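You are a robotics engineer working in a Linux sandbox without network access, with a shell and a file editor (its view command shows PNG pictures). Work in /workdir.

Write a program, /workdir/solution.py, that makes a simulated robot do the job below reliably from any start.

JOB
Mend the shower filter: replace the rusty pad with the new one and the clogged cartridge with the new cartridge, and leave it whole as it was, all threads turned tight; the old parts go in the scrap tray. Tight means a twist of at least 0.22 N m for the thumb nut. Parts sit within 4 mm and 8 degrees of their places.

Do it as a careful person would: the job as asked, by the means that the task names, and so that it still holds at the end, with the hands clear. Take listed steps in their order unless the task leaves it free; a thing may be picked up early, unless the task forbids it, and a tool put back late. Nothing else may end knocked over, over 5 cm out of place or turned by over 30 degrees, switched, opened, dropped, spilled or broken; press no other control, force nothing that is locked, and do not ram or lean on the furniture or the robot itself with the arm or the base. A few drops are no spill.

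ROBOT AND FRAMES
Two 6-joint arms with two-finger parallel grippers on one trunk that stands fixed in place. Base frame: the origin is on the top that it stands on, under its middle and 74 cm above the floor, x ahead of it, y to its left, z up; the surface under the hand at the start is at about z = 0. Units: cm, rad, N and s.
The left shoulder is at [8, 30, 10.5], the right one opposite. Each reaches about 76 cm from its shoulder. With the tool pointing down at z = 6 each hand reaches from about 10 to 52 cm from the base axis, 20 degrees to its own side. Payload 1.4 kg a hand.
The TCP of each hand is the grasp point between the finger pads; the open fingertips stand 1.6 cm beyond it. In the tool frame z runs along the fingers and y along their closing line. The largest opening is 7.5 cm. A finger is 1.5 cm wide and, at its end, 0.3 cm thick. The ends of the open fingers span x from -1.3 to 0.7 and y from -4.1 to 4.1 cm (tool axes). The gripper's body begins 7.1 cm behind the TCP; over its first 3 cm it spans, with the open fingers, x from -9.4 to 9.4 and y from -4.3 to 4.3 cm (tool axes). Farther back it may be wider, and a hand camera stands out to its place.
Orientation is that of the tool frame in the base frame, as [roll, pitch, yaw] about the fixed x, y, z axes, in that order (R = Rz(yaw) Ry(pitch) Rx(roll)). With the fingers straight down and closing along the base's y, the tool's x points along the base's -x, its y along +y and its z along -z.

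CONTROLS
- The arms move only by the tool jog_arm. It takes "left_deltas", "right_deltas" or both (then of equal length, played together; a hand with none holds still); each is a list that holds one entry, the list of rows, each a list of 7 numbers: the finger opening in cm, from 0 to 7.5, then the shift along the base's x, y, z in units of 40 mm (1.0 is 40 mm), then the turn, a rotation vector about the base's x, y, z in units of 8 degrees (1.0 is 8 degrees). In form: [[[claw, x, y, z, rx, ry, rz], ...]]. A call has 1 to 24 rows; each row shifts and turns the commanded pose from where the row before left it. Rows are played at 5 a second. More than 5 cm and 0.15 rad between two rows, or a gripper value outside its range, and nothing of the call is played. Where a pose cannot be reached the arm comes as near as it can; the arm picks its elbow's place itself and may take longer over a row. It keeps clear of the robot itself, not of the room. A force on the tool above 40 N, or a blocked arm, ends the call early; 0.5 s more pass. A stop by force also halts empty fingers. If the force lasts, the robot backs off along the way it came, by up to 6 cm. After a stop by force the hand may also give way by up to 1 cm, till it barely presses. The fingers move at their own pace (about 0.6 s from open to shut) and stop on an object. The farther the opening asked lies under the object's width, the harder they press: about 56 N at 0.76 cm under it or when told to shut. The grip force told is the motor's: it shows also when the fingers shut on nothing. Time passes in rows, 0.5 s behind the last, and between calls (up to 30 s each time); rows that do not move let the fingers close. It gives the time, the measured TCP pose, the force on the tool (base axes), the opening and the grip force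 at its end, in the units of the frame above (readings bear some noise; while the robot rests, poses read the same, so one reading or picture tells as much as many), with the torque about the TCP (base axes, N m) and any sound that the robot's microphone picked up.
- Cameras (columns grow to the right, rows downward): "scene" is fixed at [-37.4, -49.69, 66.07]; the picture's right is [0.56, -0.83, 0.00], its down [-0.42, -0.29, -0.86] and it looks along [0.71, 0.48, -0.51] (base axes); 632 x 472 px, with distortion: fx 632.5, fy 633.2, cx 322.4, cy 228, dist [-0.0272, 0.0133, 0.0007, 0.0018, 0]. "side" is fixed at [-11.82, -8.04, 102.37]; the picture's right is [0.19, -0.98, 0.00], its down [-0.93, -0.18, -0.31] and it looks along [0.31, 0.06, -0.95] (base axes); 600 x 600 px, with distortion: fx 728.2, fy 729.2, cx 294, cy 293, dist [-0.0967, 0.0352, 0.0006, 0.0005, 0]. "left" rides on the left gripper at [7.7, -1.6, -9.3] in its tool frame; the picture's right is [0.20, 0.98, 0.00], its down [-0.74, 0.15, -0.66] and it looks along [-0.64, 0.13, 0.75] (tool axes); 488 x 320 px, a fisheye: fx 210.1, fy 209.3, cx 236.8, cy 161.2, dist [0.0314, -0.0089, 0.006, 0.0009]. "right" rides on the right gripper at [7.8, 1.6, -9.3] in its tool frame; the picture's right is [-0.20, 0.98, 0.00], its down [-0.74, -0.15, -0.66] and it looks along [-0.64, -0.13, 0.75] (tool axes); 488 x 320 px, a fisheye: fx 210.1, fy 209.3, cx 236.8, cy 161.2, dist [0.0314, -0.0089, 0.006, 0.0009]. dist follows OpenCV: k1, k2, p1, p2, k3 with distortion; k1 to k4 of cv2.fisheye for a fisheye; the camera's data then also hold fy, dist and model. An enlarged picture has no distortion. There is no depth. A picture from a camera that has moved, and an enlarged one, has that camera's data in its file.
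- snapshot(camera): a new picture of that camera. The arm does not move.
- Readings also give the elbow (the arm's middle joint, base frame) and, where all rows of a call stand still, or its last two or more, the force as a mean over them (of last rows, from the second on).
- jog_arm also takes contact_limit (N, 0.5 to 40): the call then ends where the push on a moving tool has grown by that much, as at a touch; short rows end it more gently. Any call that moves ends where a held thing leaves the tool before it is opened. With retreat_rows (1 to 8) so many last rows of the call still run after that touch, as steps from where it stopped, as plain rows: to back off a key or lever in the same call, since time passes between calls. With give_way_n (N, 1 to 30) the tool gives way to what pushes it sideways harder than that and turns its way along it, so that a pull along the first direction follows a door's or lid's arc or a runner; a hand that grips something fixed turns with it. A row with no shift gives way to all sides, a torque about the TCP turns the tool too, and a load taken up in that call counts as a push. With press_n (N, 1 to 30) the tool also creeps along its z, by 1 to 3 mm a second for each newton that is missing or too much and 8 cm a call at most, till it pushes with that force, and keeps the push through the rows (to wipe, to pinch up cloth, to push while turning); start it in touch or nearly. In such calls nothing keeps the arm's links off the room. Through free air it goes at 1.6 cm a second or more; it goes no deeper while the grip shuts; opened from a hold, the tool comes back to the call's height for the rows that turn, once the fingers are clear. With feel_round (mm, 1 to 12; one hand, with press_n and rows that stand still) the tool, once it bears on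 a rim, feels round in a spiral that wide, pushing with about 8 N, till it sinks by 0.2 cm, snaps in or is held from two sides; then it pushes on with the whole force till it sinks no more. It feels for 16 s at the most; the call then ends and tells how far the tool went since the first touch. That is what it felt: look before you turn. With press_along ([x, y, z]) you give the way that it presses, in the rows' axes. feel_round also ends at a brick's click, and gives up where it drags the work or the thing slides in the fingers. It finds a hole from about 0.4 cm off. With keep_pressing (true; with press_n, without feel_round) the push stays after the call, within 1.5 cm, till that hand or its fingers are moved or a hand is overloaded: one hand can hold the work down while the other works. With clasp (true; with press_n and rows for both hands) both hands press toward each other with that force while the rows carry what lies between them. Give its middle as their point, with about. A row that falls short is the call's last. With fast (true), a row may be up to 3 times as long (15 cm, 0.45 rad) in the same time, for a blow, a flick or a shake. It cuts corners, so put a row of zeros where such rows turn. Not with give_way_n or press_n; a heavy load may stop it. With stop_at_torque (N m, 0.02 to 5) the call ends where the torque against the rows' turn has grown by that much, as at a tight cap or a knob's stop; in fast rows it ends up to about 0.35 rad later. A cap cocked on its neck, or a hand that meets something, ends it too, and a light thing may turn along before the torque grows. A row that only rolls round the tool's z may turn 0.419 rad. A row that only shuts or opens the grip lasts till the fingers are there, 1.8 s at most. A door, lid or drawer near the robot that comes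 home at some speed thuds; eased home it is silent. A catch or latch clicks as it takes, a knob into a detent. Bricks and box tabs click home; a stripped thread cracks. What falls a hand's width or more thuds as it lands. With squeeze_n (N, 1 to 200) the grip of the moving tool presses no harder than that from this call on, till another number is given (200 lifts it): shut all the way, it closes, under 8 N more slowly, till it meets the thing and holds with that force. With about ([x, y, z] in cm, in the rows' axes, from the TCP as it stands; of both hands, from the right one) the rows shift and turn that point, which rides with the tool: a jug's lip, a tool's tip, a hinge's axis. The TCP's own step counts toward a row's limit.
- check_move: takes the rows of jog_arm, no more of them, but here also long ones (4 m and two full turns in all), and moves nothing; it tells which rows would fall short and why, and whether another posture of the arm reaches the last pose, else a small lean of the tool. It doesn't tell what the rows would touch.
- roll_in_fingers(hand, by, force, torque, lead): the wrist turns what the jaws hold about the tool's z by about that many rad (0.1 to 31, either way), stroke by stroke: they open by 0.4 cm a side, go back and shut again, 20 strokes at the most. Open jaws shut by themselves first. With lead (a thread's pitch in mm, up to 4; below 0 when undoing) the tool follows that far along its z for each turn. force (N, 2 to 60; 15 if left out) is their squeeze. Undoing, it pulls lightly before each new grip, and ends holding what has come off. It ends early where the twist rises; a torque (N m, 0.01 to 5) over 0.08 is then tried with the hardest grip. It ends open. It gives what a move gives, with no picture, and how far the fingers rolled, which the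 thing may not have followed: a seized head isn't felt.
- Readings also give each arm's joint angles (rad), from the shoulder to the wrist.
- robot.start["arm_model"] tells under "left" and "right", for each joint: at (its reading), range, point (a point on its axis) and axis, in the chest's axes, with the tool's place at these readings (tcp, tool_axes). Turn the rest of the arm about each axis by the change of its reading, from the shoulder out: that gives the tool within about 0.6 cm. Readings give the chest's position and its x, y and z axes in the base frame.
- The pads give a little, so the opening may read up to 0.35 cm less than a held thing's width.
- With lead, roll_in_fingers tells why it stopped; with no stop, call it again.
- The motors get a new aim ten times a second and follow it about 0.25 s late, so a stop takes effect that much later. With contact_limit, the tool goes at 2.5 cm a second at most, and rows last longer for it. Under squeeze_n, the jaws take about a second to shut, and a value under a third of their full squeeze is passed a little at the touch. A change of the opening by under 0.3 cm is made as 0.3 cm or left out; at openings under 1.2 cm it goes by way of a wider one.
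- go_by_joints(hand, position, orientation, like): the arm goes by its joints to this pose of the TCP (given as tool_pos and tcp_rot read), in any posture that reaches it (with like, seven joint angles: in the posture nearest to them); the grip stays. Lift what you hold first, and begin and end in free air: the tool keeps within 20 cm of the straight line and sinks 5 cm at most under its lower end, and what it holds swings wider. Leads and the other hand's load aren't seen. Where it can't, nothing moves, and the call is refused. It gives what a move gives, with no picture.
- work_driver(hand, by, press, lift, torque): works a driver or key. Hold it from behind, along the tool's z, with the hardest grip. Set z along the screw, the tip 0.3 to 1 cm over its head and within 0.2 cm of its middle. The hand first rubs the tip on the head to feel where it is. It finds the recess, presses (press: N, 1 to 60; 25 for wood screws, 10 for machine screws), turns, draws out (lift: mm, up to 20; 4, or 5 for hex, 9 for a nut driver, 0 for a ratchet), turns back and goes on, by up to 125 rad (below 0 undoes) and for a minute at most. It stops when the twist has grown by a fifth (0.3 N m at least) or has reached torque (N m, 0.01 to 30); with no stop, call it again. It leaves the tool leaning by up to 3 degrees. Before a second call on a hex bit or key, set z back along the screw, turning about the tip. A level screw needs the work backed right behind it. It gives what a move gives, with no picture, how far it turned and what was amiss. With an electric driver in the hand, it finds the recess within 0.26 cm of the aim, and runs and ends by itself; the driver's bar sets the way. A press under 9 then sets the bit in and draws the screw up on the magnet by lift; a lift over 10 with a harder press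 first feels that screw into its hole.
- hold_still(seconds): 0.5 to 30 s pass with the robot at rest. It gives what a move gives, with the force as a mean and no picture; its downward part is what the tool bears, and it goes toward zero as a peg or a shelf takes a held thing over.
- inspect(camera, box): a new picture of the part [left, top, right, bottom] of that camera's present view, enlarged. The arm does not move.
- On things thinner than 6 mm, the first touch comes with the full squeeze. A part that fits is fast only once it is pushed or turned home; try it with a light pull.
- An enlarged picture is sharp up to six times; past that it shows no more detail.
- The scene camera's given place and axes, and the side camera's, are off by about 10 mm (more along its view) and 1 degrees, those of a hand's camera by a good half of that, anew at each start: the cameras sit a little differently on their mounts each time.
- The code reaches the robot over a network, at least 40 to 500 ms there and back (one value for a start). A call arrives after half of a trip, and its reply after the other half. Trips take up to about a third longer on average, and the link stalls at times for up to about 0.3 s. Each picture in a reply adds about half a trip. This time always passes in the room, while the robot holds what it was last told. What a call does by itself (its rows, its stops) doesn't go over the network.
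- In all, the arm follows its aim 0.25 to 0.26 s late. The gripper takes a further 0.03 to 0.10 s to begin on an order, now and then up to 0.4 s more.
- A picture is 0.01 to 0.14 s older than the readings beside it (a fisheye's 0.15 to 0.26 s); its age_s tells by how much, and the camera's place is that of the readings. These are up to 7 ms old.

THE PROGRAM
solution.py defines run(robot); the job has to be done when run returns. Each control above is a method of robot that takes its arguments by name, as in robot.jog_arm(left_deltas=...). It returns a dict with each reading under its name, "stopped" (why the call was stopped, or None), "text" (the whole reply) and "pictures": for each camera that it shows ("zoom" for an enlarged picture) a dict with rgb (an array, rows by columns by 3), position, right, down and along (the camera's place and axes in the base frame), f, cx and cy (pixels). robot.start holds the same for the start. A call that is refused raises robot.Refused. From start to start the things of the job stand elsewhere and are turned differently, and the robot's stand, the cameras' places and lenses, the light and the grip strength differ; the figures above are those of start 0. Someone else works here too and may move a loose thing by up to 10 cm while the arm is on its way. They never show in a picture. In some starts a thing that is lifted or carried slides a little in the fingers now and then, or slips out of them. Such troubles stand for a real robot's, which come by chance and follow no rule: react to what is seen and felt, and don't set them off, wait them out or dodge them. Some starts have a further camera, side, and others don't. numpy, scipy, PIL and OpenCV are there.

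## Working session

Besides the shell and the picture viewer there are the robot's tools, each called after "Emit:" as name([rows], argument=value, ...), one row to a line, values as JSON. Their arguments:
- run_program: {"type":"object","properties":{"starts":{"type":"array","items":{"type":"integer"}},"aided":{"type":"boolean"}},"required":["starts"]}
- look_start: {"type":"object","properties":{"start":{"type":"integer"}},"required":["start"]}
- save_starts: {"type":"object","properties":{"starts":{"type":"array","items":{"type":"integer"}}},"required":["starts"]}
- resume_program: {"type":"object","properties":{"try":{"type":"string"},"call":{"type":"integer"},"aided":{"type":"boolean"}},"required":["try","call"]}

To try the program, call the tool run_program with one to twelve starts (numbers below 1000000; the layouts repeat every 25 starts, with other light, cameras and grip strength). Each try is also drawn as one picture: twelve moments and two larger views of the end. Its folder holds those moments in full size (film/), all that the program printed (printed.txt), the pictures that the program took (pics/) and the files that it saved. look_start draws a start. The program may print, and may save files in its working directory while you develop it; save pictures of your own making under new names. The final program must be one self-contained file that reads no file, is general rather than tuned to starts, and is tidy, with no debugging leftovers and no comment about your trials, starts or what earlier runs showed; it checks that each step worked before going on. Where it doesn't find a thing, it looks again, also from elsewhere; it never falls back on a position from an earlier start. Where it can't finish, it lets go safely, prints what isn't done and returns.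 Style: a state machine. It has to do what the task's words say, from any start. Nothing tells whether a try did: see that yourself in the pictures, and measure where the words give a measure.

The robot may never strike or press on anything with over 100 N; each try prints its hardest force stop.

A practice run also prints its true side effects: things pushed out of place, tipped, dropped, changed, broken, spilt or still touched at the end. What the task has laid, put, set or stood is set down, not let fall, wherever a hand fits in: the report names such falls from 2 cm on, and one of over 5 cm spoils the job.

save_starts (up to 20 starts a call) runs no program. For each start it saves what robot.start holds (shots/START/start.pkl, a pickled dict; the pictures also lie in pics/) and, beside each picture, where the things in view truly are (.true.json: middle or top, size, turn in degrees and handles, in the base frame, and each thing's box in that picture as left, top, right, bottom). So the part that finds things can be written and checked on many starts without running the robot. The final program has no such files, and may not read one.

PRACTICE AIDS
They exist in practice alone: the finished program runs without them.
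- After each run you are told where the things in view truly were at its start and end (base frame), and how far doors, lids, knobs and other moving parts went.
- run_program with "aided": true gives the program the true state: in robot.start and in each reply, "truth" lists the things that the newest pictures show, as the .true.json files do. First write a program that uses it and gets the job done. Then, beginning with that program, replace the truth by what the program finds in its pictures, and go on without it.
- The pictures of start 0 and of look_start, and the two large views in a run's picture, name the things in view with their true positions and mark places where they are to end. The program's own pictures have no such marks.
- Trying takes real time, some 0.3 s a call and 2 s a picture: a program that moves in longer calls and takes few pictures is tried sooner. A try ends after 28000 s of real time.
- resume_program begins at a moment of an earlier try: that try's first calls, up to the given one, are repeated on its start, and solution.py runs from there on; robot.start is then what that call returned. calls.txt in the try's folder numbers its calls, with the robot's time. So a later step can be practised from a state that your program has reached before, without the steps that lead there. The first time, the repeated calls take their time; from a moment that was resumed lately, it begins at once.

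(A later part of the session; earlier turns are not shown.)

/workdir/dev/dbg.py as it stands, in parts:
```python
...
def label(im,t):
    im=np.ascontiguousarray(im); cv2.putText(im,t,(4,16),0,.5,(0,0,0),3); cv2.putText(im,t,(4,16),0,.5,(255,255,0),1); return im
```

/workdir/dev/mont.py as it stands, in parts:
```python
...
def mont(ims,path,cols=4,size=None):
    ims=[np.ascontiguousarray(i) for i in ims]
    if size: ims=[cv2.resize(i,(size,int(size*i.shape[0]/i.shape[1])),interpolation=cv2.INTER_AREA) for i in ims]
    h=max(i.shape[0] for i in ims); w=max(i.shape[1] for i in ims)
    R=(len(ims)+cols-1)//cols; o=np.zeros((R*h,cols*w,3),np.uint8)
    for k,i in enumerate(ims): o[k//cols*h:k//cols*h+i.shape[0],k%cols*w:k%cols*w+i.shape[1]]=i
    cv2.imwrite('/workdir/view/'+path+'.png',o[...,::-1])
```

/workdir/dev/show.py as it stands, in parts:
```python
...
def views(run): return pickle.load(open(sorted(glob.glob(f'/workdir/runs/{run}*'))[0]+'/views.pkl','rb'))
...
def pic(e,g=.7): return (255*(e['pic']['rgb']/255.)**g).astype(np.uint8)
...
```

```bash
cd /workdir/dev; cat src/50_room.py src/60_arm.py
```

```text
# ---------------------------------------------------------------- what stands in the way

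@dataclass
class Post:
    """An upright cylinder that stands on the table."""
    pos: np.ndarray
    radius: float
    top: float

    def distance(self, points):
        out, above = length(points[..., :2] - self.pos[:2]) - self.radius, points[..., 2] - self.top
        return np.hypot(np.maximum(out, 0), np.maximum(above, 0)) + np.minimum(np.maximum(out, above), 0)


class Block:
    """A convex body, given in its own frame by its faces (outward normal, a point on the face)."""

    def __init__(self, faces, rot, pos):
        normals, points = (np.array(column, float) for column in zip(*faces))
        self.normals = unit(normals) @ rot.T
        self.levels = (self.normals * (points @ rot.T + pos)).sum(1)

    def distance(self, points):
        return (points @ self.normals.T - self.levels).max(-1)

    def hides(self, points, eye):
        near, far = self.normals @ eye - self.levels, points @ self.normals.T - self.levels
        crossing = near / np.where(np.abs(near - far) < 1e-9, 1e-9, near - far)
        first = np.where(near > 0, np.where(far < 0, crossing, np.inf), 0).max(-1)
        return first < np.where((near <= 0) & (far > 0), crossing, 1).min(-1)


@dataclass
class Balls:
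    centres: np.ndarray
    radii: np.ndarray

    def distance(self, points):
        return (length(points[..., None, :] - self.centres) - self.radii).min(-1)


def box(low, high, yaw, pos):
    return Block([(-axis, low) for axis in np.eye(3)] + [(axis, high) for axis in np.eye(3)], about_z(yaw), pos)


def leaflet_block(yaw, pos):
    low, high = (-10, -21.5, 0), (10, 21.5, 26.8)
    faces = [(-axis, low) for axis in np.eye(3)] + [(axis, high) for axis in np.eye(3)]
    return Block(faces + [((-26.5, 0, 15.15), low)], about_z(yaw), pos)


def finger_blocks(width, rot, pos):
    return [Block([((0, -s, 0), (0, s * width / 2, 0)), ((1, 0, 0), (0.65, 0, 0)), ((0, 0, 1), (0, 0, 1.75)),
                   ((-3.1, 0, 2.63), (-0.9, 0, 1.65)), ((0, s, 0.3), (0, s * (width / 2 + 0.42), 1.6))], rot, pos)
            for s in (-1, 1)]


def hand_balls(width, camera_y):
    """Balls (x, y, z, radius) in the tool's frame that fill fingers, gripper and camera."""
    finger = [(0.25, 0.17, 1.3, 0.33), (-0.55, 0.17, 1.3, 0.33), (0.05, 0.3, 0.1, 0.55), (-1.6, 0.3, -0.1, 0.55),
              (-0.1, 0.5, -1.5, 0.7), (-3.0, 0.6, -1.9, 0.75), (-0.5, 1.0, -3.8, 1.2), (-5.2, 1.0, -3.7, 1.2),
              (-8.3, 1.0, -4.7, 1.2)]
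    balls = [(x, s * (width / 2 + y), z, radius) for x, y, z, radius in finger for s in (-1, 1)]
    balls += [(x, y, -7.7, 1.9) for x in (-1.2, -4.45, -7.7) for y in (-2.7, 0, 2.7)]
    balls += [(-4.45, 0, -12, 3.2), (-4.45, 0, -16.4, 3.8), (1, camera_y / 2, -12.4, 1.2), (4.5, camera_y, -11.8, 1.5),
              (8.5, camera_y, -10.2, 2.4)]
    return np.array(balls)


def cheapest_path(nodes, scale, unease, blocked):
    """A chain of free straight legs from the first node to the second; legs are tested only as they are wanted."""
    points = nodes * scale
    spans = length(points[:, None] - points) + 1e-6
    costs, free = spans ** 1.1 * (1 + unease[:, None] + unease) + 2, set()
    for _ in range(120):
        totals, previous = dijkstra(costs, indices=1, return_predecessors=True)
        if not np.isfinite(totals[0]):
            return None
        path = [0]
        while path[-1] != 1:
            path.append(previous[path[-1]])
        for a, b in set(zip(path, path[1:])) - free:
            steps = np.linspace(nodes[a], nodes[b], int(spans[a, b] / 1.2) + 2)
            hits = steps[blocked(steps)]
            if len(hits):
                away = length(points - hits[len(hits) // 2] * scale)
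                costs *= np.where((away[:, None] + away) ** 2 - spans ** 2 < 4 * 2.5 ** 2, 1.6, 1)
                costs[a, b] = costs[b, a] = np.inf
            else:
                free.add((a, b))
        if free >= set(zip(path, path[1:])):
            return nodes[path]
    return None


# ---------------------------------------------------------------- an arm

OPEN = 7.5
CLEARANCE = 1.8
JOINT_MARGIN = 0.04
DRAG = np.array([3.0, 6.0, 5.0, 3.5, 4.5, 3.5]) * 1e-3     # how far friction holds each joint behind its aim
STANCE_SCALE = np.array([30, 1, 1, 12, 15, 15])


class Arm:
    """An arm with its hand camera. It moves between stances: (bearing, radius, height, yaw, tilt, lean) of the
    tool about the arm's foot, the yaw being counted from the bearing."""

    def __init__(self, robot, side, obstacles):
        self.robot, self.side, self.obstacles = robot, side, obstacles
        self.chain = Chain(robot.start, side)
        self.foot = at_height(self.chain.points[0], 0)
        self.q, self.slack, self.claw, self.load = self.chain.zero, np.zeros(6), OPEN, np.zeros((0, 4))
        self.drag = np.zeros(6)
        self.random = np.random.default_rng(0)
        self.note(robot.start)
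        self.lens = robot.start["pictures"][side]
        view = View(self.lens)
        self.calibration = Calibration(self.chain, (view.eye - self.read_pos) @ self.read_rot, view.axes @ self.read_rot)

    # ---- readings

    def note(self, reply):
        def reading(name):
            return np.array(reply[f"{self.side}_{name}"], float)
        self.read_pos, self.read_rot = reading("tool_pos"), Rotation.from_euler("xyz", reading("tcp_rot")).as_matrix()
        q = solve_joints(self.chain.walk, self.read_pos, self.read_rot, reading("joint angles")[JOINTS])[0]
        self.q, self.slack = q, np.clip(self.slack + (q - self.q) / 0.004, -1, 1)
        self.width, self.torque = float(reading("width")), reading("torque")
        self.force = reading("mean force" if f"{self.side}_mean force" in reply else "force")

    def walk(self, q):
        return self.calibration.walk(q, self.slack)

    def pose(self):
        return self.walk(self.q)[:2]

    # ---- pictures

    def view(self, picture):
        (pos, rot), (eye, axes) = self.pose(), self.calibration.mount()
        view, fingers = View(picture, pos + rot @ eye, axes @ rot.T), finger_blocks(self.width, rot, pos)
        view.blocked = lambda points: np.any([finger.hides(points, view.eye) for finger in fingers], 0)
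        return view

    def snapshot(self):
        return self.view(self.robot.snapshot(camera=self.side)["pictures"][self.side])

    def zoom(self, point, radius):
        """An enlarged picture of what lies within radius of the point."""
        view = self.view(self.lens)
        half = max(25.0, view.f * np.arctan(radius / length(point - view.eye)))
        size = np.array(view.rgb.shape[1::-1])
        middle = np.clip(view.project(point), 20, size - 20)
        frame = [int(v) for v in (*np.maximum(middle - half, 0), *np.minimum(middle + half, size))]
        return self.view(self.robot.inspect(camera=self.side, box=frame)["pictures"]["zoom"])

    # ---- stances

    def stance(self, pos, rot):
        away = pos - self.foot
        turned = inverse(about_z(heading(away))) @ rot @ DOWN
        angles = Rotation.from_matrix(turned.reshape(-1, 3, 3)).as_euler("ZYX").reshape(pos.shape) * [1, 1, -1]
        return np.concatenate([np.stack([heading(away), length(away[..., :2]), pos[..., 2]], -1), angles], -1)

    def pose_at(self, stances):
        bearing, radius, z, yaw, tilt, lean = np.moveaxis(stances, -1, 0)
        pos = self.foot + np.stack([radius * np.cos(bearing), radius * np.sin(bearing), z], -1)
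        return pos, tool_rot(bearing + yaw, tilt, lean)

    def reach(self, stances):
        """The joint readings at these stances, and how far they stay from the joints' limits."""
        guess = np.broadcast_to(self.chain.zero, stances.shape) * [0, 1, 1, 1, 1, 0]
        guess[..., 0], guess[..., 5] = stances[..., 0], -stances[..., 3]
        q, solved = solve_joints(self.walk, *self.pose_at(stances), guess)
        return q, np.where(solved, self.chain.margin(q), -1.0)

    def limb_balls(self, joints, upper_arm):
        """The centres of the balls that fill the upper arm, or the forearm and wrist."""
        ends = [(1, 2, 6)] if upper_arm else [(2, 3, 6), (3, 4, 2)]
        return np.concatenate([joints[..., a, None, :] + np.linspace(0, 1, count)[:, None]
                               * (joints[..., b, None, :] - joints[..., a, None, :]) for a, b, count in ends], -2)

    def hand(self, width=None, load=None):
        balls = hand_balls(self.width if width is None else width, self.calibration.eye[1])
        return np.vstack([balls, self.load if load is None else load])

    def body(self):
        """The arm as an obstacle."""
        pos, rot, joints, _ = self.walk(self.q)
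        hand = self.hand()[self.hand()[:, 3] > 0.6]
        limbs = np.vstack([self.limb_balls(joints, True), self.limb_balls(joints, False)])
        return Balls(np.vstack([hand[:, :3] @ rot.T + pos, limbs]), np.r_[hand[:, 3] + 1.5, np.full(len(limbs), 6.0)])

    def clearance(self, stances, obstacles, hand=None):
        """The hand's gap to the obstacles and to its own upper arm, and the joints' margin, at these stances."""
        hand = self.hand() if hand is None else hand
        q, margin = self.reach(stances)
        pos, rot, joints, _ = self.walk(q)
        centres = hand[:, :3] @ inverse(rot) + pos[..., None, :]
        upper_arm, forearm = self.limb_balls(joints, True), self.limb_balls(joints, False)
        gap = (length(centres[..., None, :] - upper_arm[..., None, :, :]).min(-1) - hand[:, 3] - 4.0).min(-1)
        centres, radii = np.concatenate([centres, forearm], -2), np.r_[hand[:, 3], np.full(forearm.shape[-2], 4.2)]
        for obstacle in obstacles:
            gap = np.minimum(gap, (obstacle.distance(centres) - radii).min(-1))
        return gap, margin

    def route(self, goal):
        """Stances that lead to the goal clear of everything; a load is kept low and upright where it can be."""
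        start, obstacles = self.stance(*self.pose()), self.obstacles(self)
        ends = np.array([start, goal])
        gaps, margins = self.clearance(ends, obstacles)
        if gaps[1] < 0 or margins[1] < 0:
            raise Trouble(f"the {self.side} arm cannot go there")

        def blocked(stances):
            away = length((stances[:, None] - ends) * STANCE_SCALE)
            gap, margin = self.clearance(stances, obstacles)
            return ((gap < np.minimum(CLEARANCE, (gaps - 0.15 + 0.2 * away).min(1)))
                    | (margin < np.minimum(JOINT_MARGIN, (margins - 0.01 + 0.003 * away).min(1))))

        for count, scatter in ((0, 0.0), (200, 0.6), (400, 1.0), (600, 1.5), (900, 1.5)):
            mixes = 1.6 * self.random.random((count, 1)) + self.random.normal(-0.3, 0.25, (count, 6))
            noise = self.random.normal(0, scatter, (count, 6)) * [0.22, 7, 8, 0.6, 0.3, 0]
            noise[:, 2] = np.abs(noise[:, 2])
            nodes = start + np.clip(mixes, 0, 1) * (goal - start) + noise * (self.random.random((count, 6)) < 0.6)
            nodes[::6, 2], nodes[::6, 4] = self.random.uniform(18, 26, len(nodes[::6])), deg(-25)
            nodes = np.vstack([ends, nodes[~blocked(nodes)]] if count else [ends])
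            unease = (0.04 * nodes[:, 2] + 3 * np.abs(nodes[:, 4] - goal[4])) * bool(len(self.load))
            path = cheapest_path(nodes, STANCE_SCALE, unease, blocked)
            if path is not None:
                return path
        raise Trouble(f"the {self.side} arm finds no free way")

    # ---- motion

    def jog(self, rows, **limits):
        """Plays rows of (shift, turn); returns why the robot stopped them, if it did."""
        rows = [[float(self.claw), *map(float, row[:3] / 4), *map(float, row[3:] / deg(8))] for row in rows]
        for i in range(0, len(rows), 24):
            reply = self.robot.jog_arm(**{self.side + "_deltas": [rows[i:i + 24]]}, **limits)
            self.note(reply)
            if reply["stopped"]:
                return reply["stopped"]
        return None

    def follow(self, pos, rot, step=3.0, turn_step=0.12, rest=1, **limits):
        """Goes through closely spaced poses, of which the first is about the present one, easing in and out."""
        q = solve_joints(self.walk, pos, rot, self.reach(self.stance(pos, rot))[0])[0]
        q = np.vstack([self.q, np.clip(q, self.chain.low, self.chain.high)])
        pos, rot = self.chain.walk(q)[:2]
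        spans = np.maximum(length(np.diff(pos, axis=0)) / step, length(turn_of(rot[1:] @ inverse(rot[:-1]))) / turn_step)
        times = np.r_[0, np.cumsum(spans)]
        count = int(times[-1]) + (3 if times[-1] > 2 else 1)
        pace = np.minimum(np.minimum(np.arange(1, count + 1), np.arange(count, 0, -1)), 2.5)
        moments = np.r_[0, np.cumsum(pace)] / pace.sum() * times[-1]
        q = np.stack([np.interp(moments, times, column) for column in q.T], -1)
        drags = [self.drag]
        for change in np.diff(q, axis=0):
            drags.append(np.clip(drags[-1] + 2 * change, -DRAG, DRAG))
        pos, rot = self.chain.walk(q + drags - self.drag)[:2]
        self.drag = drags[-1]
        rows = np.c_[np.diff(pos, axis=0), turn_of(rot[1:] @ inverse(rot[:-1]))]
        return self.jog(np.vstack([rows, np.zeros((rest, 6))]), **limits)

    def line(self, pos, rot=None, **options):
        """Goes straight to a pose."""
        here, facing = self.pose()
        swing = np.zeros(3) if rot is None else turn_of(rot @ facing.T)
        shares = np.linspace(0, 1, int(length(pos - here) + 10 * length(swing)) + 2)[:, None]
        return self.follow(here + shares * (pos - here), turn(shares * swing) @ facing, **options)

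    def settle(self, pos, rot, tolerance=0.1, tries=6):
        """Corrects what the soft joints have left undone."""
        for _ in range(tries):
            here, facing = self.pose()
            if length(pos - here) < tolerance and length(turn_of(rot @ facing.T)) < 0.01 + 0.1 * tolerance:
                break
            self.line(pos, rot, step=1.5, rest=0)

    def travel(self, pos, rot):
        corners = self.route(self.stance(pos, rot))
        stances = np.vstack([np.linspace(a, b, 25) for a, b in zip(corners, corners[1:])])
        stopped = self.follow(*self.pose_at(stances), step=2.5 if len(self.load) else 3.8)
        if stopped:
            raise Trouble(f"the {self.side} arm was stopped on its way: {stopped}")

    def grip(self, opening, squeeze=200):
        self.claw = min(opening, OPEN)
        self.jog(np.zeros((1, 6)), squeeze_n=squeeze)
```

```bash
cd /workdir/dev; cat harness.py exp.py show.py dbg.py
```

```text
"""dev harness: logging proxy, checkpoints, overlays"""
import sys,pickle,os,time,traceback; sys.path.insert(0,'/workdir/dev')
import numpy as np, cv2
import sol
from dbg import *
np.set_printoptions(precision=2,suppress=True,linewidth=220)
class Proxy:
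    def __init__(s,robot): s.r=robot; s.start=robot.start; s.Refused=robot.Refused; s.n=0; s.log=[]; s.truth={}; s.last=robot.start; s.see(robot.start)
    def see(s,r):
        t=r.get('truth')
        if t:
            for x in (t if isinstance(t,list) else t.values()):
                if isinstance(x,dict) and 'centre' in x: s.truth[x['name']]=x
    def __getstate__(s): return dict(n=s.n,truth=s.truth)
    def __setstate__(s,d): s.__dict__.update(d)
    def attach(s,robot): s.r=robot; s.start=robot.start; s.Refused=robot.Refused; s.log=[]; s.last=robot.start
    def __getattr__(s,name):
        if name.startswith('_') or name in ('r','log','start'): raise AttributeError(name)
        f=getattr(s.r,name)
        def call(**k):
            r=f(**k); s.n+=1; s.see(r); s.last=r
            s.log.append((s.n,name,k,{a:b for a,b in r.items() if a!='pictures'}))
            return r
        return call
    def T(s,n): return np.array(s.truth[n]['centre'],float)
VIEWS=[]
def keep(view,tag,**k): VIEWS.append(dict(pic=view.lens,eye=view.eye,axes=view.axes,tag=tag,**k))
def dump(p): pickle.dump(VIEWS,open('views.pkl','wb')); pickle.dump(p.log,open('calls.pkl','wb'))
"""experiments with true places for the obstacles"""
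from harness import *
from sol import *
class Lab:
    def __init__(s,robot):
        s.robot=robot; s.things={}; s.arms=[Arm(robot,side,s.obstacles) for side in ('left','right')]
        T=robot.truth; s.guess=robot.T('filter bell')*[1,1,0]; s.site=s.guess.copy()
        s.things=dict(mast=Post(np.zeros(3),5.5,80),filter=Post(s.guess,3.2,17),plate=box((-4.5,-6,0),(4.5,6,4),0,s.guess),
            leaflet=leaflet_block(deg(T['leaflet']['yaw']+90),robot.T('leaflet')*[1,1,0]),tray=box((-7.5,-7.5,0),(7.5,7.5,3),deg(T['scrap tray']['yaw']),robot.T('scrap tray')*[1,1,0]),
            pad=Post(robot.T('new pad'),2.2,2),cart=Post(robot.T('new cartridge'),2.2,6),table=Block([(UP,0*UP)],np.eye(3),0*UP))
    def obstacles(s,arm): return [*s.things.values(),Post(arm.foot,5,12)]+[a.body() for a in s.arms if a is not arm]
    def cal(s): s.site=calibrate([a.calibration for a in s.arms],s.guess,[.01,.01,.001])
    def fingers(s,a):
        p,R=a.pose(); v=a.zoom(p+R@UP,5); v=View(v.lens,*a.calibration.mount()); m=finger_model(7.5)
        f=fit_edges(v,m,np.eye(3),slide(v,m,np.eye(3),np.zeros(3),1.6,.8),[.01]*3+[.7]*3); a.calibration.add(None,None,v,f,True); s.cal(); print('fingers',f.score)
    def sight(s,a,model=whole_filter_model):
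        v=a.zoom(at_height(s.site,7),12); n=len(a.calibration.sightings)-1; best=None; pos=at_height(s.site,0)
        for w in [np.zeros(3)]+([k*deg(4)*x for x in np.eye(3) for k in (-1,1)] if n<2 else []):
            rot=turn(w)@about_z(s.site[2]); p=slide(v,model,rot,pos,[8,3,1.5][min(n,2)],[4,1.5,0][min(n,2)])
            f=fit_edges(v,model,rot,p,[.08]*3+[2]*3,(14,8,4,3))
            if best is None or f.score>best.score: best=f
            if best.score>.85: break
        f=best; keep(v,'filter',fit=f); print('sight %.2f'%f.score,f.count,(f.pos+16*f.rot@UP-at_height(s.site,16))*10,a.stance(*a.pose()))
        if f.score>.65: a.calibration.add(a.q,a.slack,v,f); s.cal()
    def viewpoints(s,a,target,tilts,yaws,dists,raises):
        t,y,d,u=(g.ravel() for g in np.meshgrid(deg(tilts),deg(yaws),dists,deg(raises))); eye,axes=a.calibration.mount()
        rot=tool_rot(heading(target-a.foot)+y,t); sight=np.cos(u)[:,None]*axes[2]-np.sin(u)[:,None]*axes[1]
        st=a.stance(target-apply(rot,eye+d[:,None]*sight),rot); gap,m=a.clearance(st,s.obstacles(a)); ok=(gap>2.5)&(m>.08)&(st[:,1]>13)
        return st[ok]
    def rest(s,a): a.travel(*a.pose_at(np.array([np.sign(a.foot[1])*.35,20,24,0,-.4,0])))
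    def survey(s,a,n):
        for i in range(n):
            st=s.viewpoints(a,at_height(s.site,8),[-35,-25,-12,0,20] if i>2 else [-25,-12],range(-110,111,22) if i>1 else [-20,0,20],[22,26,32,40] if i>1 else [30,36],[14,24]); q=a.reach(st)[0]
            old=np.array([x.q for x in a.calibration.sightings[1:]]+[a.q]); score=length((q[:,None]-old)*[2,1,1,1,1,.5]).min(1)*(1 if i else -1)-.12*length(q-a.q)
            a.travel(*a.pose_at(st[score.argmax()])); s.sight(a)
def save(L,name): pickle.dump(L,open(f'/workdir/dev/ck/{name}.pkl','wb')); print('checkpoint',name,'call',L.robot.n)
def load(robot,name):
    L=pickle.load(open(f'/workdir/dev/ck/{name}.pkl','rb')); L.robot.attach(robot); return L
def say(a,t=''):
    p,R=a.pose(); print(t,'t %.1f'%a.robot.last['t'],'p',p,'st',np.degrees(a.stance(p,R)[3:]),'F',a.force,'T',a.torque,'w',a.width,'g',a.robot.last[a.side+'_gripper_force'],a.robot.last['stopped'] or '')
def grasp(a,base,height,yaw,tilt,x=.15):
    rot=tool_rot(heading(base-a.foot)+yaw,tilt); return base+height*UP-rot@[x,0,1.6],rot
def swing(a,axis,angle,rise=0,**k):
    p,R=a.pose(); t=np.linspace(0,1,30); W=about_z(t*angle); return a.follow(axis+apply(W,p-axis)+np.outer(t*rise,UP),W@R,**k)
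def tr(L,n):
    t=L.robot.truth[n]; return '%s %s yaw %s tilt %s'%(n,t['centre'],t['yaw'],t['tilt'])
# name: radius, height, seat, grip height, tilt, x, squeeze
PARTS={'thumb nut':(1.8,1.8,15.1,.9,-25,.15,20),'sealing ring':(1.3,.9,14.2,.34,-25,.15,10),'filter bell':(2.9,10.2,4,5.5,-30,.15,20),'spreader disc':(2.25,1.2,12,.38,-25,.15,15),
 'clogged cartridge':(2.2,6,6,3.8,-25,.15,15),'new cartridge':(2.2,6,6,3.8,-25,.15,15),'rusty pad':(2.15,2,4,.45,20,-.45,10),'new pad':(2.15,2,4,.45,20,-.45,10)}
def shot(L,a,n,tag,base=None,rad=None):
    r,h=PARTS[n][:2]
    if base is None: p,R=a.pose(); base=p+R@L.held
    v=a.zoom(base+h/2*UP,rad or np.hypot(r,h/2)*1.35+.3); keep(v,n+' '+tag,name=n,base=base,truth=dict(L.robot.truth[n]),pose=a.pose(),width=a.width)
def best_yaw(L,a,n,bases,skip=()):
    r,h,seat,gh,tilt,x,sq=PARTS[n]; yaws=deg(np.arange(-120,121,5.)); obs=[o for k,o in L.things.items() if k not in ('table',n,*skip)]+[Post(a.foot,5,12)]
    st=np.array([[a.stance(*grasp(a,b,gh,y,deg(tilt),x)) for y in yaws] for b in bases]); gap,m=a.clearance(st,obs,a.hand(2*r+2,np.zeros((0,4))))
    sc=-20*(m.min(0)<.04)+np.minimum(gap.min(0),3)+10*np.minimum(m.min(0),.2)-.3*np.abs(yaws); i=sc.argmax(); print('   yaw',np.degrees(yaws[i]).round(),'gap %.1f margin %.2f'%(gap.min(0)[i],m.min(0)[i])); return yaws[i]
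def pick(L,a,n,base,lift,skip=()):
    r,h,seat,gh,tilt,x,sq=PARTS[n]; yaw=best_yaw(L,a,n,[base,base+lift*UP],skip); p,R=grasp(a,base,gh,yaw,deg(tilt),x); up=max(h-gh+2,min(lift,17.5-base[2]-gh))
    a.grip(7.5); a.travel(p+up*UP,R); shot(L,a,n,'before',base); a.line(p+.6*UP,R); a.settle(p+.6*UP,R,.12,3); a.line(p,R); shot(L,a,n,'open',base)
    a.grip(0,sq); p1,R1=a.pose(); L.held=R1.T@(base-p1); L.heldR=R1.T; L.things.pop(n,None); print(n,'grip miss',p1-p,'w',a.width)
    for z in np.linspace(0,lift,int(lift/4)+2)[1:]: a.line(p+z*UP,R)
    say(a,'  lifted'); shot(L,a,n,'held'); print('   ',tr(L,n),'nominal',a.pose()[0]+a.pose()[1]@L.held+h/2*UP); setload(L,a,n)
def setload(L,a,n):
    r,h=PARTS[n][:2]; k=min(r,h/2); pts=[(r-k)*np.array([np.cos(t),np.sin(t),0])+z*UP for t in np.arange(8)*np.pi/4 for z in np.unique(np.linspace(k,h-k,3))]
    a.load=np.c_[np.array(pts)@L.heldR.T+L.held,np.full(len(pts),k)]
def place(L,a,n,base,skip=()):
    r,h,seat,gh,tilt,x,sq=PARTS[n]; yaw=best_yaw(L,a,n,[base,base+4*UP],skip); R=tool_rot(heading(base-a.foot)+yaw,deg(tilt)); p=base-R@L.held
    a.travel(p+(2.5+(3 if base[2] else 0))*UP,R); shot(L,a,n,'over table'); print('   ',tr(L,n),'nominal',a.pose()[0]+a.pose()[1]@L.held+h/2*UP); a.line(p+.8*UP,R); a.settle(p+.8*UP,R,.15,2)
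    a.line(p-.3*UP,R,step=.4,rest=2); say(a,'  set'); print('    z off %.2f'%(a.pose()[0][2]-p[2])); a.grip(2*r+1.6); a.load=np.zeros((0,4)); a.line(p+(h-gh+2.5)*UP,R); shot(L,a,n,'left',base); print('   ',tr(L,n)); L.things[n]=Post(base,r,h)
def rodpic(L,a,tag): keep(a.zoom(at_height(L.site,15.5),2.5),'rod '+tag,base=at_height(L.site,0),pose=a.pose())
def thread(L,a,n,off=(0,0,0),tip=16.2):
    r,h,seat,gh,tilt,x,sq=PARTS[n]; F=at_height(L.site,0); yaw=best_yaw(L,a,n,[F+seat*UP,F+17*UP],['filter','stack']); R=tool_rot(heading(F-a.foot)+yaw,deg(tilt)); side=unit(at_height(R[:,0],0))
    at=lambda z: F+z*UP+np.array(off)-R@L.held
    a.travel(at(17.2)-(r+1.5)*side,R); shot(L,a,n,'beside'); rodpic(L,a,n); print('   ',tr(L,n),'nominal',a.pose()[0]+a.pose()[1]@L.held+h/2*UP)
    a.line(at(17.2),R); a.settle(at(17.2),R,.1,3)
    for z in (16.7,16.2,15.7,15.2)[:3 if seat>15 else 4]:
        a.line(at(z),R,step=.5,rest=2); print('  z',z,'miss',a.pose()[0]-at(z),'F',a.force,'T',a.torque)
    shot(L,a,n,'on'); print('   ',tr(L,n),'nominal',a.pose()[0]+a.pose()[1]@L.held+h/2*UP)
    if seat<15:
      for z in np.linspace(15.2,seat-.2,int((15.2-seat)/3)+2)[1:]:
        a.line(at(z),R,step=1,rest=2); print('  z %.1f'%z,'miss',a.pose()[0]-at(z),'F',a.force,'T',a.torque)
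      shot(L,a,n,'seated'); a.grip(2*r+1.6); a.load=np.zeros((0,4)); a.line(at(max(seat+h+1,16.8)),R); shot(L,a,n,'left',F+seat*UP); print('   ',tr(L,n))
import sys,glob; from harness import *; from sol import *; from mont import mont
def views(run): return pickle.load(open(sorted(glob.glob(f'/workdir/runs/{run}*'))[0]+'/views.pkl','rb'))
def asview(e): return View(e['pic'],e['eye'],e['axes'])
def pic(e,g=.7): return (255*(e['pic']['rgb']/255.)**g).astype(np.uint8)
if __name__=='__main__':
    V=views(sys.argv[1]); sel=eval('V[%s]'%sys.argv[2]) if len(sys.argv)>2 else V
    mont([label(overlay(asview(e),whole_filter_model,e['fit'].rot,e['fit'].pos) if e['tag']=='filter' else pic(e),e['tag']) for e in sel],'a',int(sys.argv[3]) if len(sys.argv)>3 else 4,int(sys.argv[4]) if len(sys.argv)>4 else 320)
import numpy as np, cv2
def overlay(view,model,rot,pos,gamma=.7,col=(0,255,0),im=None):
    if im is None: im=(255*(view.lens['rgb']/255.)**gamma).astype(np.uint8)
    for e in model(rot.T@(view.eye-pos)):
        if not len(e.points): continue
        W=e.points@rot.T+pos; b=view.blocked(W)
        for q,bb in zip(view.project(W),b):
            if np.abs(q).max()<5000: cv2.circle(im,(int(round(q[0]*8)),int(round(q[1]*8))),8,(255,0,255) if bb else col,-1,cv2.LINE_AA,3)
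    return im
def label(im,t):
    im=np.ascontiguousarray(im); cv2.putText(im,t,(4,16),0,.5,(0,0,0),3); cv2.putText(im,t,(4,16),0,.5,(255,255,0),1); return im
```

```bash
cd /workdir; ls; ls runs; ls shots | head -50; ls shots/3 shots/3/pics; cat shots/3/pics/*scene*.true.json | head -c 5000; cat solution.py; cat dev/mont.py dev/truth.py dev/lay2.py dev/moves.py
```

```text
dev
pics
runs
shots
solution.py
start0
view
003_start0
004_start0
005_start0
006_start0
007_start0
007_start16
007_start9
008_start0
009_start0
010_start0
011_start0
012_start0
013_start0
014_start0
015_start0
016_start0
017_start0
018_start0
019_start0
020_start0
0
1
10
11
12
13
14
15
16
17
18
19
2
20
21
22
23
24
25
26
27
28
29
3
30
31
32
33
34
35
36
37
38
39
4
5
6
7
8
9
shots/3:
pics
start.pkl

shots/3/pics:
000_left.json
000_left.png
000_left.true.json
000_right.json
000_right.png
000_right.true.json
000_scene.json
000_scene.png
000_scene.true.json
000_side.json
000_side.png
000_side.true.json
{"time_s": 0.0, "things": [{"name": "new pad", "centre": [12.2, -20.1, 1.0], "size": [4.3, 4.3, 2.0], "yaw": -126.0, "tilt": 0, "foot_top_z": [0.0, 2.0], "box": [353, 172, 371, 188]}, {"name": "new cartridge", "centre": [24.6, -20.0, 3.0], "size": [4.4, 4.4, 6.0], "yaw": 17.0, "tilt": 0, "foot_top_z": [0.0, 6.0], "box": [306, 152, 323, 181]}, {"name": "spreader disc", "centre": [23.5, -5.0, 12.6], "size": [4.5, 4.5, 1.2], "yaw": -90.0, "tilt": 0, "foot_top_z": [12.0, 13.2], "box": [292, 172, 312, 188]}, {"name": "filter bell", "centre": [23.5, -5.0, 9.1], "size": [5.8, 5.8, 10.2], "yaw": -90.0, "tilt": 0, "foot_top_z": [4.0, 14.2], "box": [289, 169, 316, 215]}, {"name": "sealing ring", "centre": [23.5, -5.0, 14.6], "size": [2.6, 2.6, 0.9], "yaw": -90.0, "tilt": 0, "foot_top_z": [14.2, 15.1], "box": [296, 173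, 308, 178]}, {"name": "thumb nut", "centre": [23.5, -5.0, 16.0], "size": [3.6, 3.6, 1.8], "yaw": -90.0, "tilt": 0, "foot_top_z": [15.1, 16.9], "box": [293, 159, 310, 174]}, {"name": "rusty pad", "centre": [23.5, -5.0, 5.0], "size": [4.3, 4.3, 2.0], "yaw": -90.0, "tilt": 0, "foot_top_z": [4.0, 6.0], "box": [294, 202, 312, 213]}, {"name": "clogged cartridge", "centre": [23.5, -5.0, 9.0], "size": [4.4, 4.4, 6.0], "yaw": -90.0, "tilt": 0, "foot_top_z": [6.0, 12.0], "box": [292, 182, 312, 207]}, {"name": "scrap tray", "top": [23.4, 31.0, 0.4], "size": [14.2, 14.2], "yaw": -106.0}, {"name": "scrap tray", "centre": [23.4, 31.0, 1.5], "size": [15.0, 15.0, 3.0], "yaw": -106.0, "tilt": 0, "foot_top_z": [0.0, 3.0], "box": [201, 301, 306, 400]}, {"name": "leaflet", "centre": [53.9, -15.6, 13.3], "size": [42.0, 19.3, 26.5], "yaw": -71.0, "tilt": 0, "foot_top_z": [0.0, 26.5], "box": [142, 35, 242, 231]}]}import sys; sys.path.insert(0,'/workdir/dev')
from exp import *
def run(robot):
    L=load(robot,'near'); a=L.arms[1]; F=at_height(L.site,0); n='thumb nut'
    try:
        for k,sq in enumerate((20,20,20,20,20,50)):
            p,R=grasp(a,F+15.15*UP,.9,deg(45),deg(-25)); a.settle(p,R,.1,2); a.grip(0,sq); o=''; y0=heading(a.pose()[1][:,1])
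            for i in range(9):
                a.jog(np.array([[0,0,0,0,0,0]]*0+[np.r_[(about_z(-deg(10))-np.eye(3))@(a.pose()[0]-F),0,0,-deg(10)]*.5]*2+[np.zeros(6)]*2))
                o+=' %.0f:%.2f'%(np.degrees(wrap(y0-heading(a.pose()[1][:,1]))),a.torque[2])
                if 'crack' in a.robot.last['text']: o+=' CRACK'
            shot(L,a,n,'turned',F+15.1*UP); print(k,L.robot.n,tr(L,n),tr(L,'sealing ring'),a.width,a.robot.last.get('right_gripper_force')); print('    ',o)
            a.grip(4.6); p,R=grasp(a,F+15.15*UP,.9,deg(45),deg(-25)); swing(a,F,wrap(heading(R[:,1])-heading(a.pose()[1][:,1])),rest=0,turn_step=.145)
    finally: dump(L.robot)
import cv2,numpy as np
def mont(ims,path,cols=4,size=None):
    ims=[np.ascontiguousarray(i) for i in ims]
    if size: ims=[cv2.resize(i,(size,int(size*i.shape[0]/i.shape[1])),interpolation=cv2.INTER_AREA) for i in ims]
    h=max(i.shape[0] for i in ims); w=max(i.shape[1] for i in ims)
    R=(len(ims)+cols-1)//cols; o=np.zeros((R*h,cols*w,3),np.uint8)
    for k,i in enumerate(ims): o[k//cols*h:k//cols*h+i.shape[0],k%cols*w:k%cols*w+i.shape[1]]=i
    cv2.imwrite('/workdir/view/'+path+'.png',o[...,::-1])
import json,glob,pickle
def truth(i):
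    T={}
    for f in sorted(glob.glob(f'/workdir/shots/{i}/pics/*.true.json')):
        for t in json.load(open(f))['things']:
            if 'centre' in t: T[t['name']]=t
    return T
def start(i): return pickle.load(open(f'/workdir/shots/{i}/start.pkl','rb'))
from truth import *
import numpy as np
np.set_printoptions(precision=2,suppress=True,linewidth=200)
for i in range(25):
    T=truth(i); s=start(i)
    def f(n): 
        t=T.get(n); return '(%5.1f %5.1f %4.0f)'%(t['centre'][0],t['centre'][1],t['yaw']) if t else '(   ?   )'
    print('%2d'%i,'F',f('filter bell'),'tray',f('scrap tray'),'pad',f('new pad'),'cart',f('new cartridge'),'leaf',f('leaflet'), s['chest position'])
s=start(0); print(s.keys())
for k,v in s['arm_model']['right'].items(): print(k,v)
print({k:v for k,v in s['pictures']['right'].items() if k!='rgb'})
import pickle,numpy as np,sys,glob
np.set_printoptions(precision=2,suppress=True,linewidth=200)
L=pickle.load(open(sorted(glob.glob(f'/workdir/runs/{sys.argv[1]}*'))[0]+'/calls.pkl','rb')); prev={}
for n,name,k,r in L:
    if name=='jog_arm':
        side='right' if 'right_deltas' in k else 'left'; rows=np.array(k[side+'_deltas'][0]); p=np.array(r[side+'_tool_pos'])
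        if int(sys.argv[2])<=n<=int(sys.argv[3]): print(n,side[0],len(rows),'cmd',rows[:,1:4].sum(0)*4,rows[:,4:].sum(0)*8,'moved',p-prev.get(side,p),'F',r[side+'_force'],'w',r[side+'_width'],r['t'],r['stopped'] or '')
        prev[side]=p
```

View /workdir/start0/pics/000_scene.png

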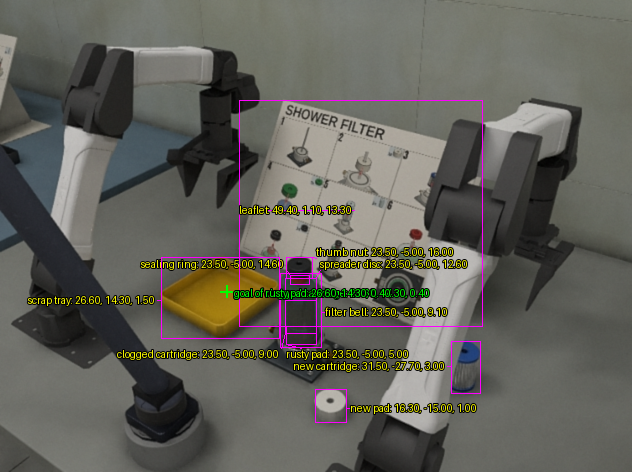

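```bash
cd /workdir/dev; python3 lay2.py; python3 - <<'E'
from show import *
for r in ('013','014','017','018','019'):
    V=views(r); print(r,[(i,e['tag']) for i,e in enumerate(V)])
E
```

```text
 0 F ( 23.5  -5.0  -90) tray ( 26.6  14.3  -93) pad ( 16.3 -15.0 -114) cart ( 31.5 -27.7 -142) leaf ( 49.4   1.1  -93) [0.01, -0.0, 10.49]
 1 F ( 28.5 -15.0  -90) tray ( 27.9  14.4  -75) pad ( 38.8 -12.2  -55) cart ( 35.5 -29.9  179) leaf ( 58.5  -5.7  -78) [0.01, 0.0, 10.49]
 2 F ( 28.5  10.0  -90) tray ( 24.5  36.6  -63) pad ( 36.0  -1.6  -17) cart ( 23.3  -2.0  151) leaf ( 60.2  12.4  -97) [0.0, -0.01, 10.51]
 3 F ( 23.5  -5.0  -90) tray ( 23.4  31.0 -106) pad ( 12.2 -20.1 -126) cart ( 24.6 -20.0   17) leaf ( 53.9 -15.6  -71) [0.01, 0.01, 10.5]
 4 F ( 28.5  10.0  -90) tray ( 31.2  29.5 -109) pad ( 28.2  -0.9 -112) cart ( 33.3 -19.7 -127) leaf ( 56.6   4.7  -90) [0.0, -0.01, 10.5]
 5 F ( 28.5 -15.0  -90) tray ( 20.7  12.9 -123) pad ( 26.6 -38.6   78) cart ( 40.0 -14.6  151) leaf ( 57.2 -14.8  -94) [0.0, 0.0, 10.51]
 6 F ( 23.5  -5.0  -90) tray ( 26.1  12.8 -113) pad ( 33.2  -8.4  -90) cart ( 33.6 -33.7 -109) leaf ( 52.6  -3.9  -98) [0.0, -0.02, 10.49]
 7 F ( 28.5 -15.0  -90) tray ( 20.5  12.6  -63) pad ( 29.8 -38.5  122) cart ( 31.5  -4.1 -160) leaf ( 55.2 -14.8  -87) [-0.0, -0.01, 10.5]
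 8 F ( 28.5  10.0  -90) tray ( 27.9  38.1 -113) pad ( 39.0  -9.0  -39) cart ( 18.2   1.5 -145) leaf ( 58.6  18.0  -90) [0.01, 0.0, 10.5]
 9 F ( 23.5   5.0  -90) tray ( 30.3  38.8  -81) pad ( 35.1 -27.5   91) cart ( 24.1 -13.2  -97) leaf ( 49.1   1.3  -84) [0.01, 0.01, 10.49]
10 F ( 18.5   0.0  -90) tray ( 22.9  34.9  -95) pad ( 27.4 -35.9   90) cart ( 21.4 -18.3   70) leaf ( 43.6 -11.5  -89) [-0.01, -0.02, 10.51]
11 F ( 28.5 -10.0  -90) tray ( 19.3  12.6  -94) pad ( 40.5 -23.2 -153) cart ( 17.5 -18.9   75) leaf ( 58.7   1.3  -79) [0.02, 0.0, 10.49]
12 F ( 23.5  10.0  -90) tray ( 24.9  38.1  -82) pad ( 11.8  15.7   85) cart ( 22.3  -9.9  -97) leaf ( 54.6  11.9  -70) [-0.01, -0.0, 10.49]
13 F ( 18.5  10.0  -90) tray ( 30.7  35.2  -63) pad ( 12.4 -15.5   80) cart ( 26.6   2.2   63) leaf ( 41.5   0.3  -88) [0.02, -0.01, 10.5]
14 F ( 23.5  -5.0  -90) tray ( 27.9  30.4  -63) pad ( 19.0 -21.9   88) cart ( 31.5 -36.2   93) leaf ( 52.7  -5.3 -103) [0.01, -0.02, 10.51]
15 F ( 28.5 -15.0  -90) tray ( 22.8  17.5 -105) pad ( 25.7 -29.9   34) cart ( 35.7 -42.4   98) leaf ( 56.1 -13.8  -83) [0.0, -0.01, 10.5]
16 F ( 23.5   0.0  -90) tray ( 22.9  23.0 -106) pad (  4.0 -13.7 -129) cart ( 30.3 -14.7  154) leaf ( 55.7  -2.3 -103) [-0.01, -0.01, 10.5]
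17 F ( 18.5  10.0  -90) tray ( 30.2  40.3 -101) pad ( 20.4  -2.1 -100) cart ( 12.8  -5.8 -104) leaf ( 40.9   3.1  -80) [0.02, -0.01, 10.51]
18 F ( 23.5  -5.0  -90) tray ( 23.3  22.3  -73) pad ( 27.4 -38.1  -96) cart ( 27.4 -25.6   75) leaf ( 50.8  -4.4  -85) [0.01, -0.01, 10.49]
19 F ( 23.5  -5.0  -90) tray ( 29.1  17.7  -91) pad ( 21.0 -16.9  -85) cart ( 20.8 -40.8  -27) leaf ( 50.1   7.2  -88) [-0.01, -0.0, 10.5]
20 F ( 18.5  -5.0  -90) tray ( 30.9  20.1  -93) pad ( 27.8 -19.2 -132) cart ( 21.7 -29.0   70) leaf ( 44.5 -15.1  -90) [-0.01, 0.0, 10.51]
21 F ( 23.5   0.0  -90) tray ( 38.7  25.8 -110) pad ( 24.2 -22.9   24) cart ( 28.3 -10.5  115) leaf ( 50.6 -11.9  -71) [0.0, 0.01, 10.49]
22 F ( 28.5 -15.0  -90) tray ( 22.2  17.8  -83) pad ( 35.8 -29.5 -129) cart ( 27.4 -45.5   90) leaf ( 51.6 -22.6  -87) [-0.02, -0.0, 10.49]
23 F ( 23.5  10.0  -90) tray ( 22.6  43.9 -125) pad ( 28.3 -19.1  -67) cart ( 35.9 -11.7  139) leaf ( 51.8  16.8  -81) [0.01, -0.0, 10.49]
24 F ( 23.5   0.0  -90) tray ( 21.7  22.0 -100) pad (  2.2 -12.7   34) cart ( 26.5 -22.2  -55) leaf ( 53.4  11.9 -108) [-0.01, 0.0, 10.48]
dict_keys(['stopped', 'text', 't', 'left_tool_pos', 'left_tcp_rot', 'left_force', 'left_torque', 'left_width', 'left_gripper_force', 'left_joint angles', 'left_elbow', 'right_tool_pos', 'right_tcp_rot', 'right_force', 'right_torque', 'right_width', 'right_gripper_force', 'right_joint angles', 'right_elbow', 'chest position', 'chest axes', 'pictures', 'arm_model'])
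at [0.01012, 0.45588, 0.0, 1.28701, 1.42506, 1.5612, 0.00768]
range [[-2.58309, 3.01942], [-1.53589, 2.05949], [0.0, 0.0], [0.03491, 3.05433], [-1.53589, 1.53589], [0.03491, 3.10669], [-2.05949, 2.05949]]
point [[6.0, -30.0, -4.09], [8.0, -29.98, 0.0], [8.0, -29.98, 0.0], [19.62, -29.86, 23.71], [44.79, -29.61, 25.42], [48.54, -29.57, 17.92], [44.5, -29.58, 14.5]]
axis [[0.0, 0.0, 1.0], [-0.0101, 1.0, 0.0], [0.0, 0.0, 0.0], [-0.0101, 1.0, 0.0], [-0.0101, 1.0, 0.0], [-0.9996, -0.0101, 0.0263], [-0.0264, 0.0094, -0.9996]]
slides [False, False, False, False, False, False, False]
tcp [39.76, -29.46, 1.52]
tool_axes [[-0.9997, -0.0024, 0.0263], [-0.0022, 1.0, 0.0095], [-0.0264, 0.0094, -0.9996]]
{'position': array([ 32.17, -27.97,  21.63]), 'right': array([0.2 , 0.98, 0.  ]), 'down': array([ 0.76, -0.16,  0.64]), 'along': array([ 0.62, -0.12, -0.77]), 'f': 210.1, 'cx': 236.8, 'cy': 161.2, 'fy': 209.3, 'dist': array([ 0.03, -0.01,  0.01,  0.  ]), 'model': 'fisheye', 'age_s': 0.186}
013 [(0, 'thumb nut held'), (1, 'thumb nut over table'), (2, 'thumb nut left'), (3, 'sealing ring before'), (4, 'sealing ring open'), (5, 'sealing ring held'), (6, 'sealing ring over table'), (7, 'sealing ring left'), (8, 'filter bell before'), (9, 'filter bell open'), (10, 'filter bell held'), (11, 'filter bell over table'), (12, 'filter bell left'), (13, 'spreader disc before'), (14, 'spreader disc open'), (15, 'spreader disc held'), (16, 'spreader disc over table'), (17, 'spreader disc left')]
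014 [(0, 'clogged cartridge before'), (1, 'clogged cartridge open'), (2, 'clogged cartridge held'), (3, 'clogged cartridge over table'), (4, 'clogged cartridge left'), (5, 'rusty pad before'), (6, 'rusty pad open'), (7, 'rusty pad held'), (8, 'rusty pad over table'), (9, 'rusty pad left')]
017 [(0, 'new pad before'), (1, 'new pad open'), (2, 'new pad held'), (3, 'new pad beside'), (4, 'rod new pad'), (5, 'new pad on'), (6, 'new pad seated'), (7, 'new pad left'), (8, 'new cartridge before'), (9, 'new cartridge open'), (10, 'new cartridge held'), (11, 'new cartridge beside'), (12, 'rod new cartridge'), (13, 'new cartridge on'), (14, 'new cartridge seated'), (15, 'new cartridge left')]
018 [(0, 'spreader disc before'), (1, 'spreader disc open'), (2, 'spreader disc held'), (3, 'spreader disc beside'), (4, 'rod spreader disc'), (5, 'spreader disc on'), (6, 'spreader disc seated'), (7, 'spreader disc left'), (8, 'filter bell before'), (9, 'filter bell open'), (10, 'filter bell held'), (11, 'filter bell beside'), (12, 'rod filter bell'), (13, 'filter bell on'), (14, 'filter bell seated'), (15, 'filter bell left'), (16, 'sealing ring before'), (17, 'sealing ring open'), (18, 'sealing ring held'), (19, 'sealing ring beside'), (20, 'rod sealing ring'), (21, 'sealing ring on'), (22, 'sealing ring seated'), (23, 'sealing ring left'), (24, 'thumb nut before'), (25, 'thumb nut open'), (26, 'thumb nut held'), (27, 'thumb nut beside'), (28, 'rod thumb nut'), (29, 'thumb nut on')]
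019 [(0, 'thumb nut try'), (1, 'thumb nut try'), (2, 'thumb nut try'), (3, 'thumb nut try'), (4, 'thumb nut try'), (5, 'thumb nut turned'), (6, 'thumb nut turned'), (7, 'thumb nut turned'), (8, 'thumb nut turned'), (9, 'thumb nut turned'), (10, 'thumb nut turned'), (11, 'thumb nut turned'), (12, 'thumb nut turned'), (13, 'thumb nut turned'), (14, 'thumb nut turned'), (15, 'thumb nut turned'), (16, 'thumb nut turned'), (17, 'thumb nut turned'), (18, 'thumb nut turned'), (19, 'thumb nut turned'), (20, 'thumb nut turned'), (21, 'thumb nut turned')]
```

```bash
cd /workdir/dev; python3 - <<'E'
from show import *
V=views('013')+views('014')+views('017')+views('018')
sel=[e for e in V if any(e['tag'].endswith(t) for t in ('before','beside','left','over table')) and not e['tag'].startswith('rod')]
print(len(sel))
mont([label(cv2.resize(pic(e),(250,250),interpolation=cv2.INTER_AREA),e['tag']) for e in sel],'a',7)
print(sel[0]['pic']['rgb'].shape, sel[0]['pic'].keys())
E
```

```text
34
(488, 488, 3) dict_keys(['position', 'right', 'down', 'along', 'f', 'cx', 'cy', 'age_s', 'rgb'])
```

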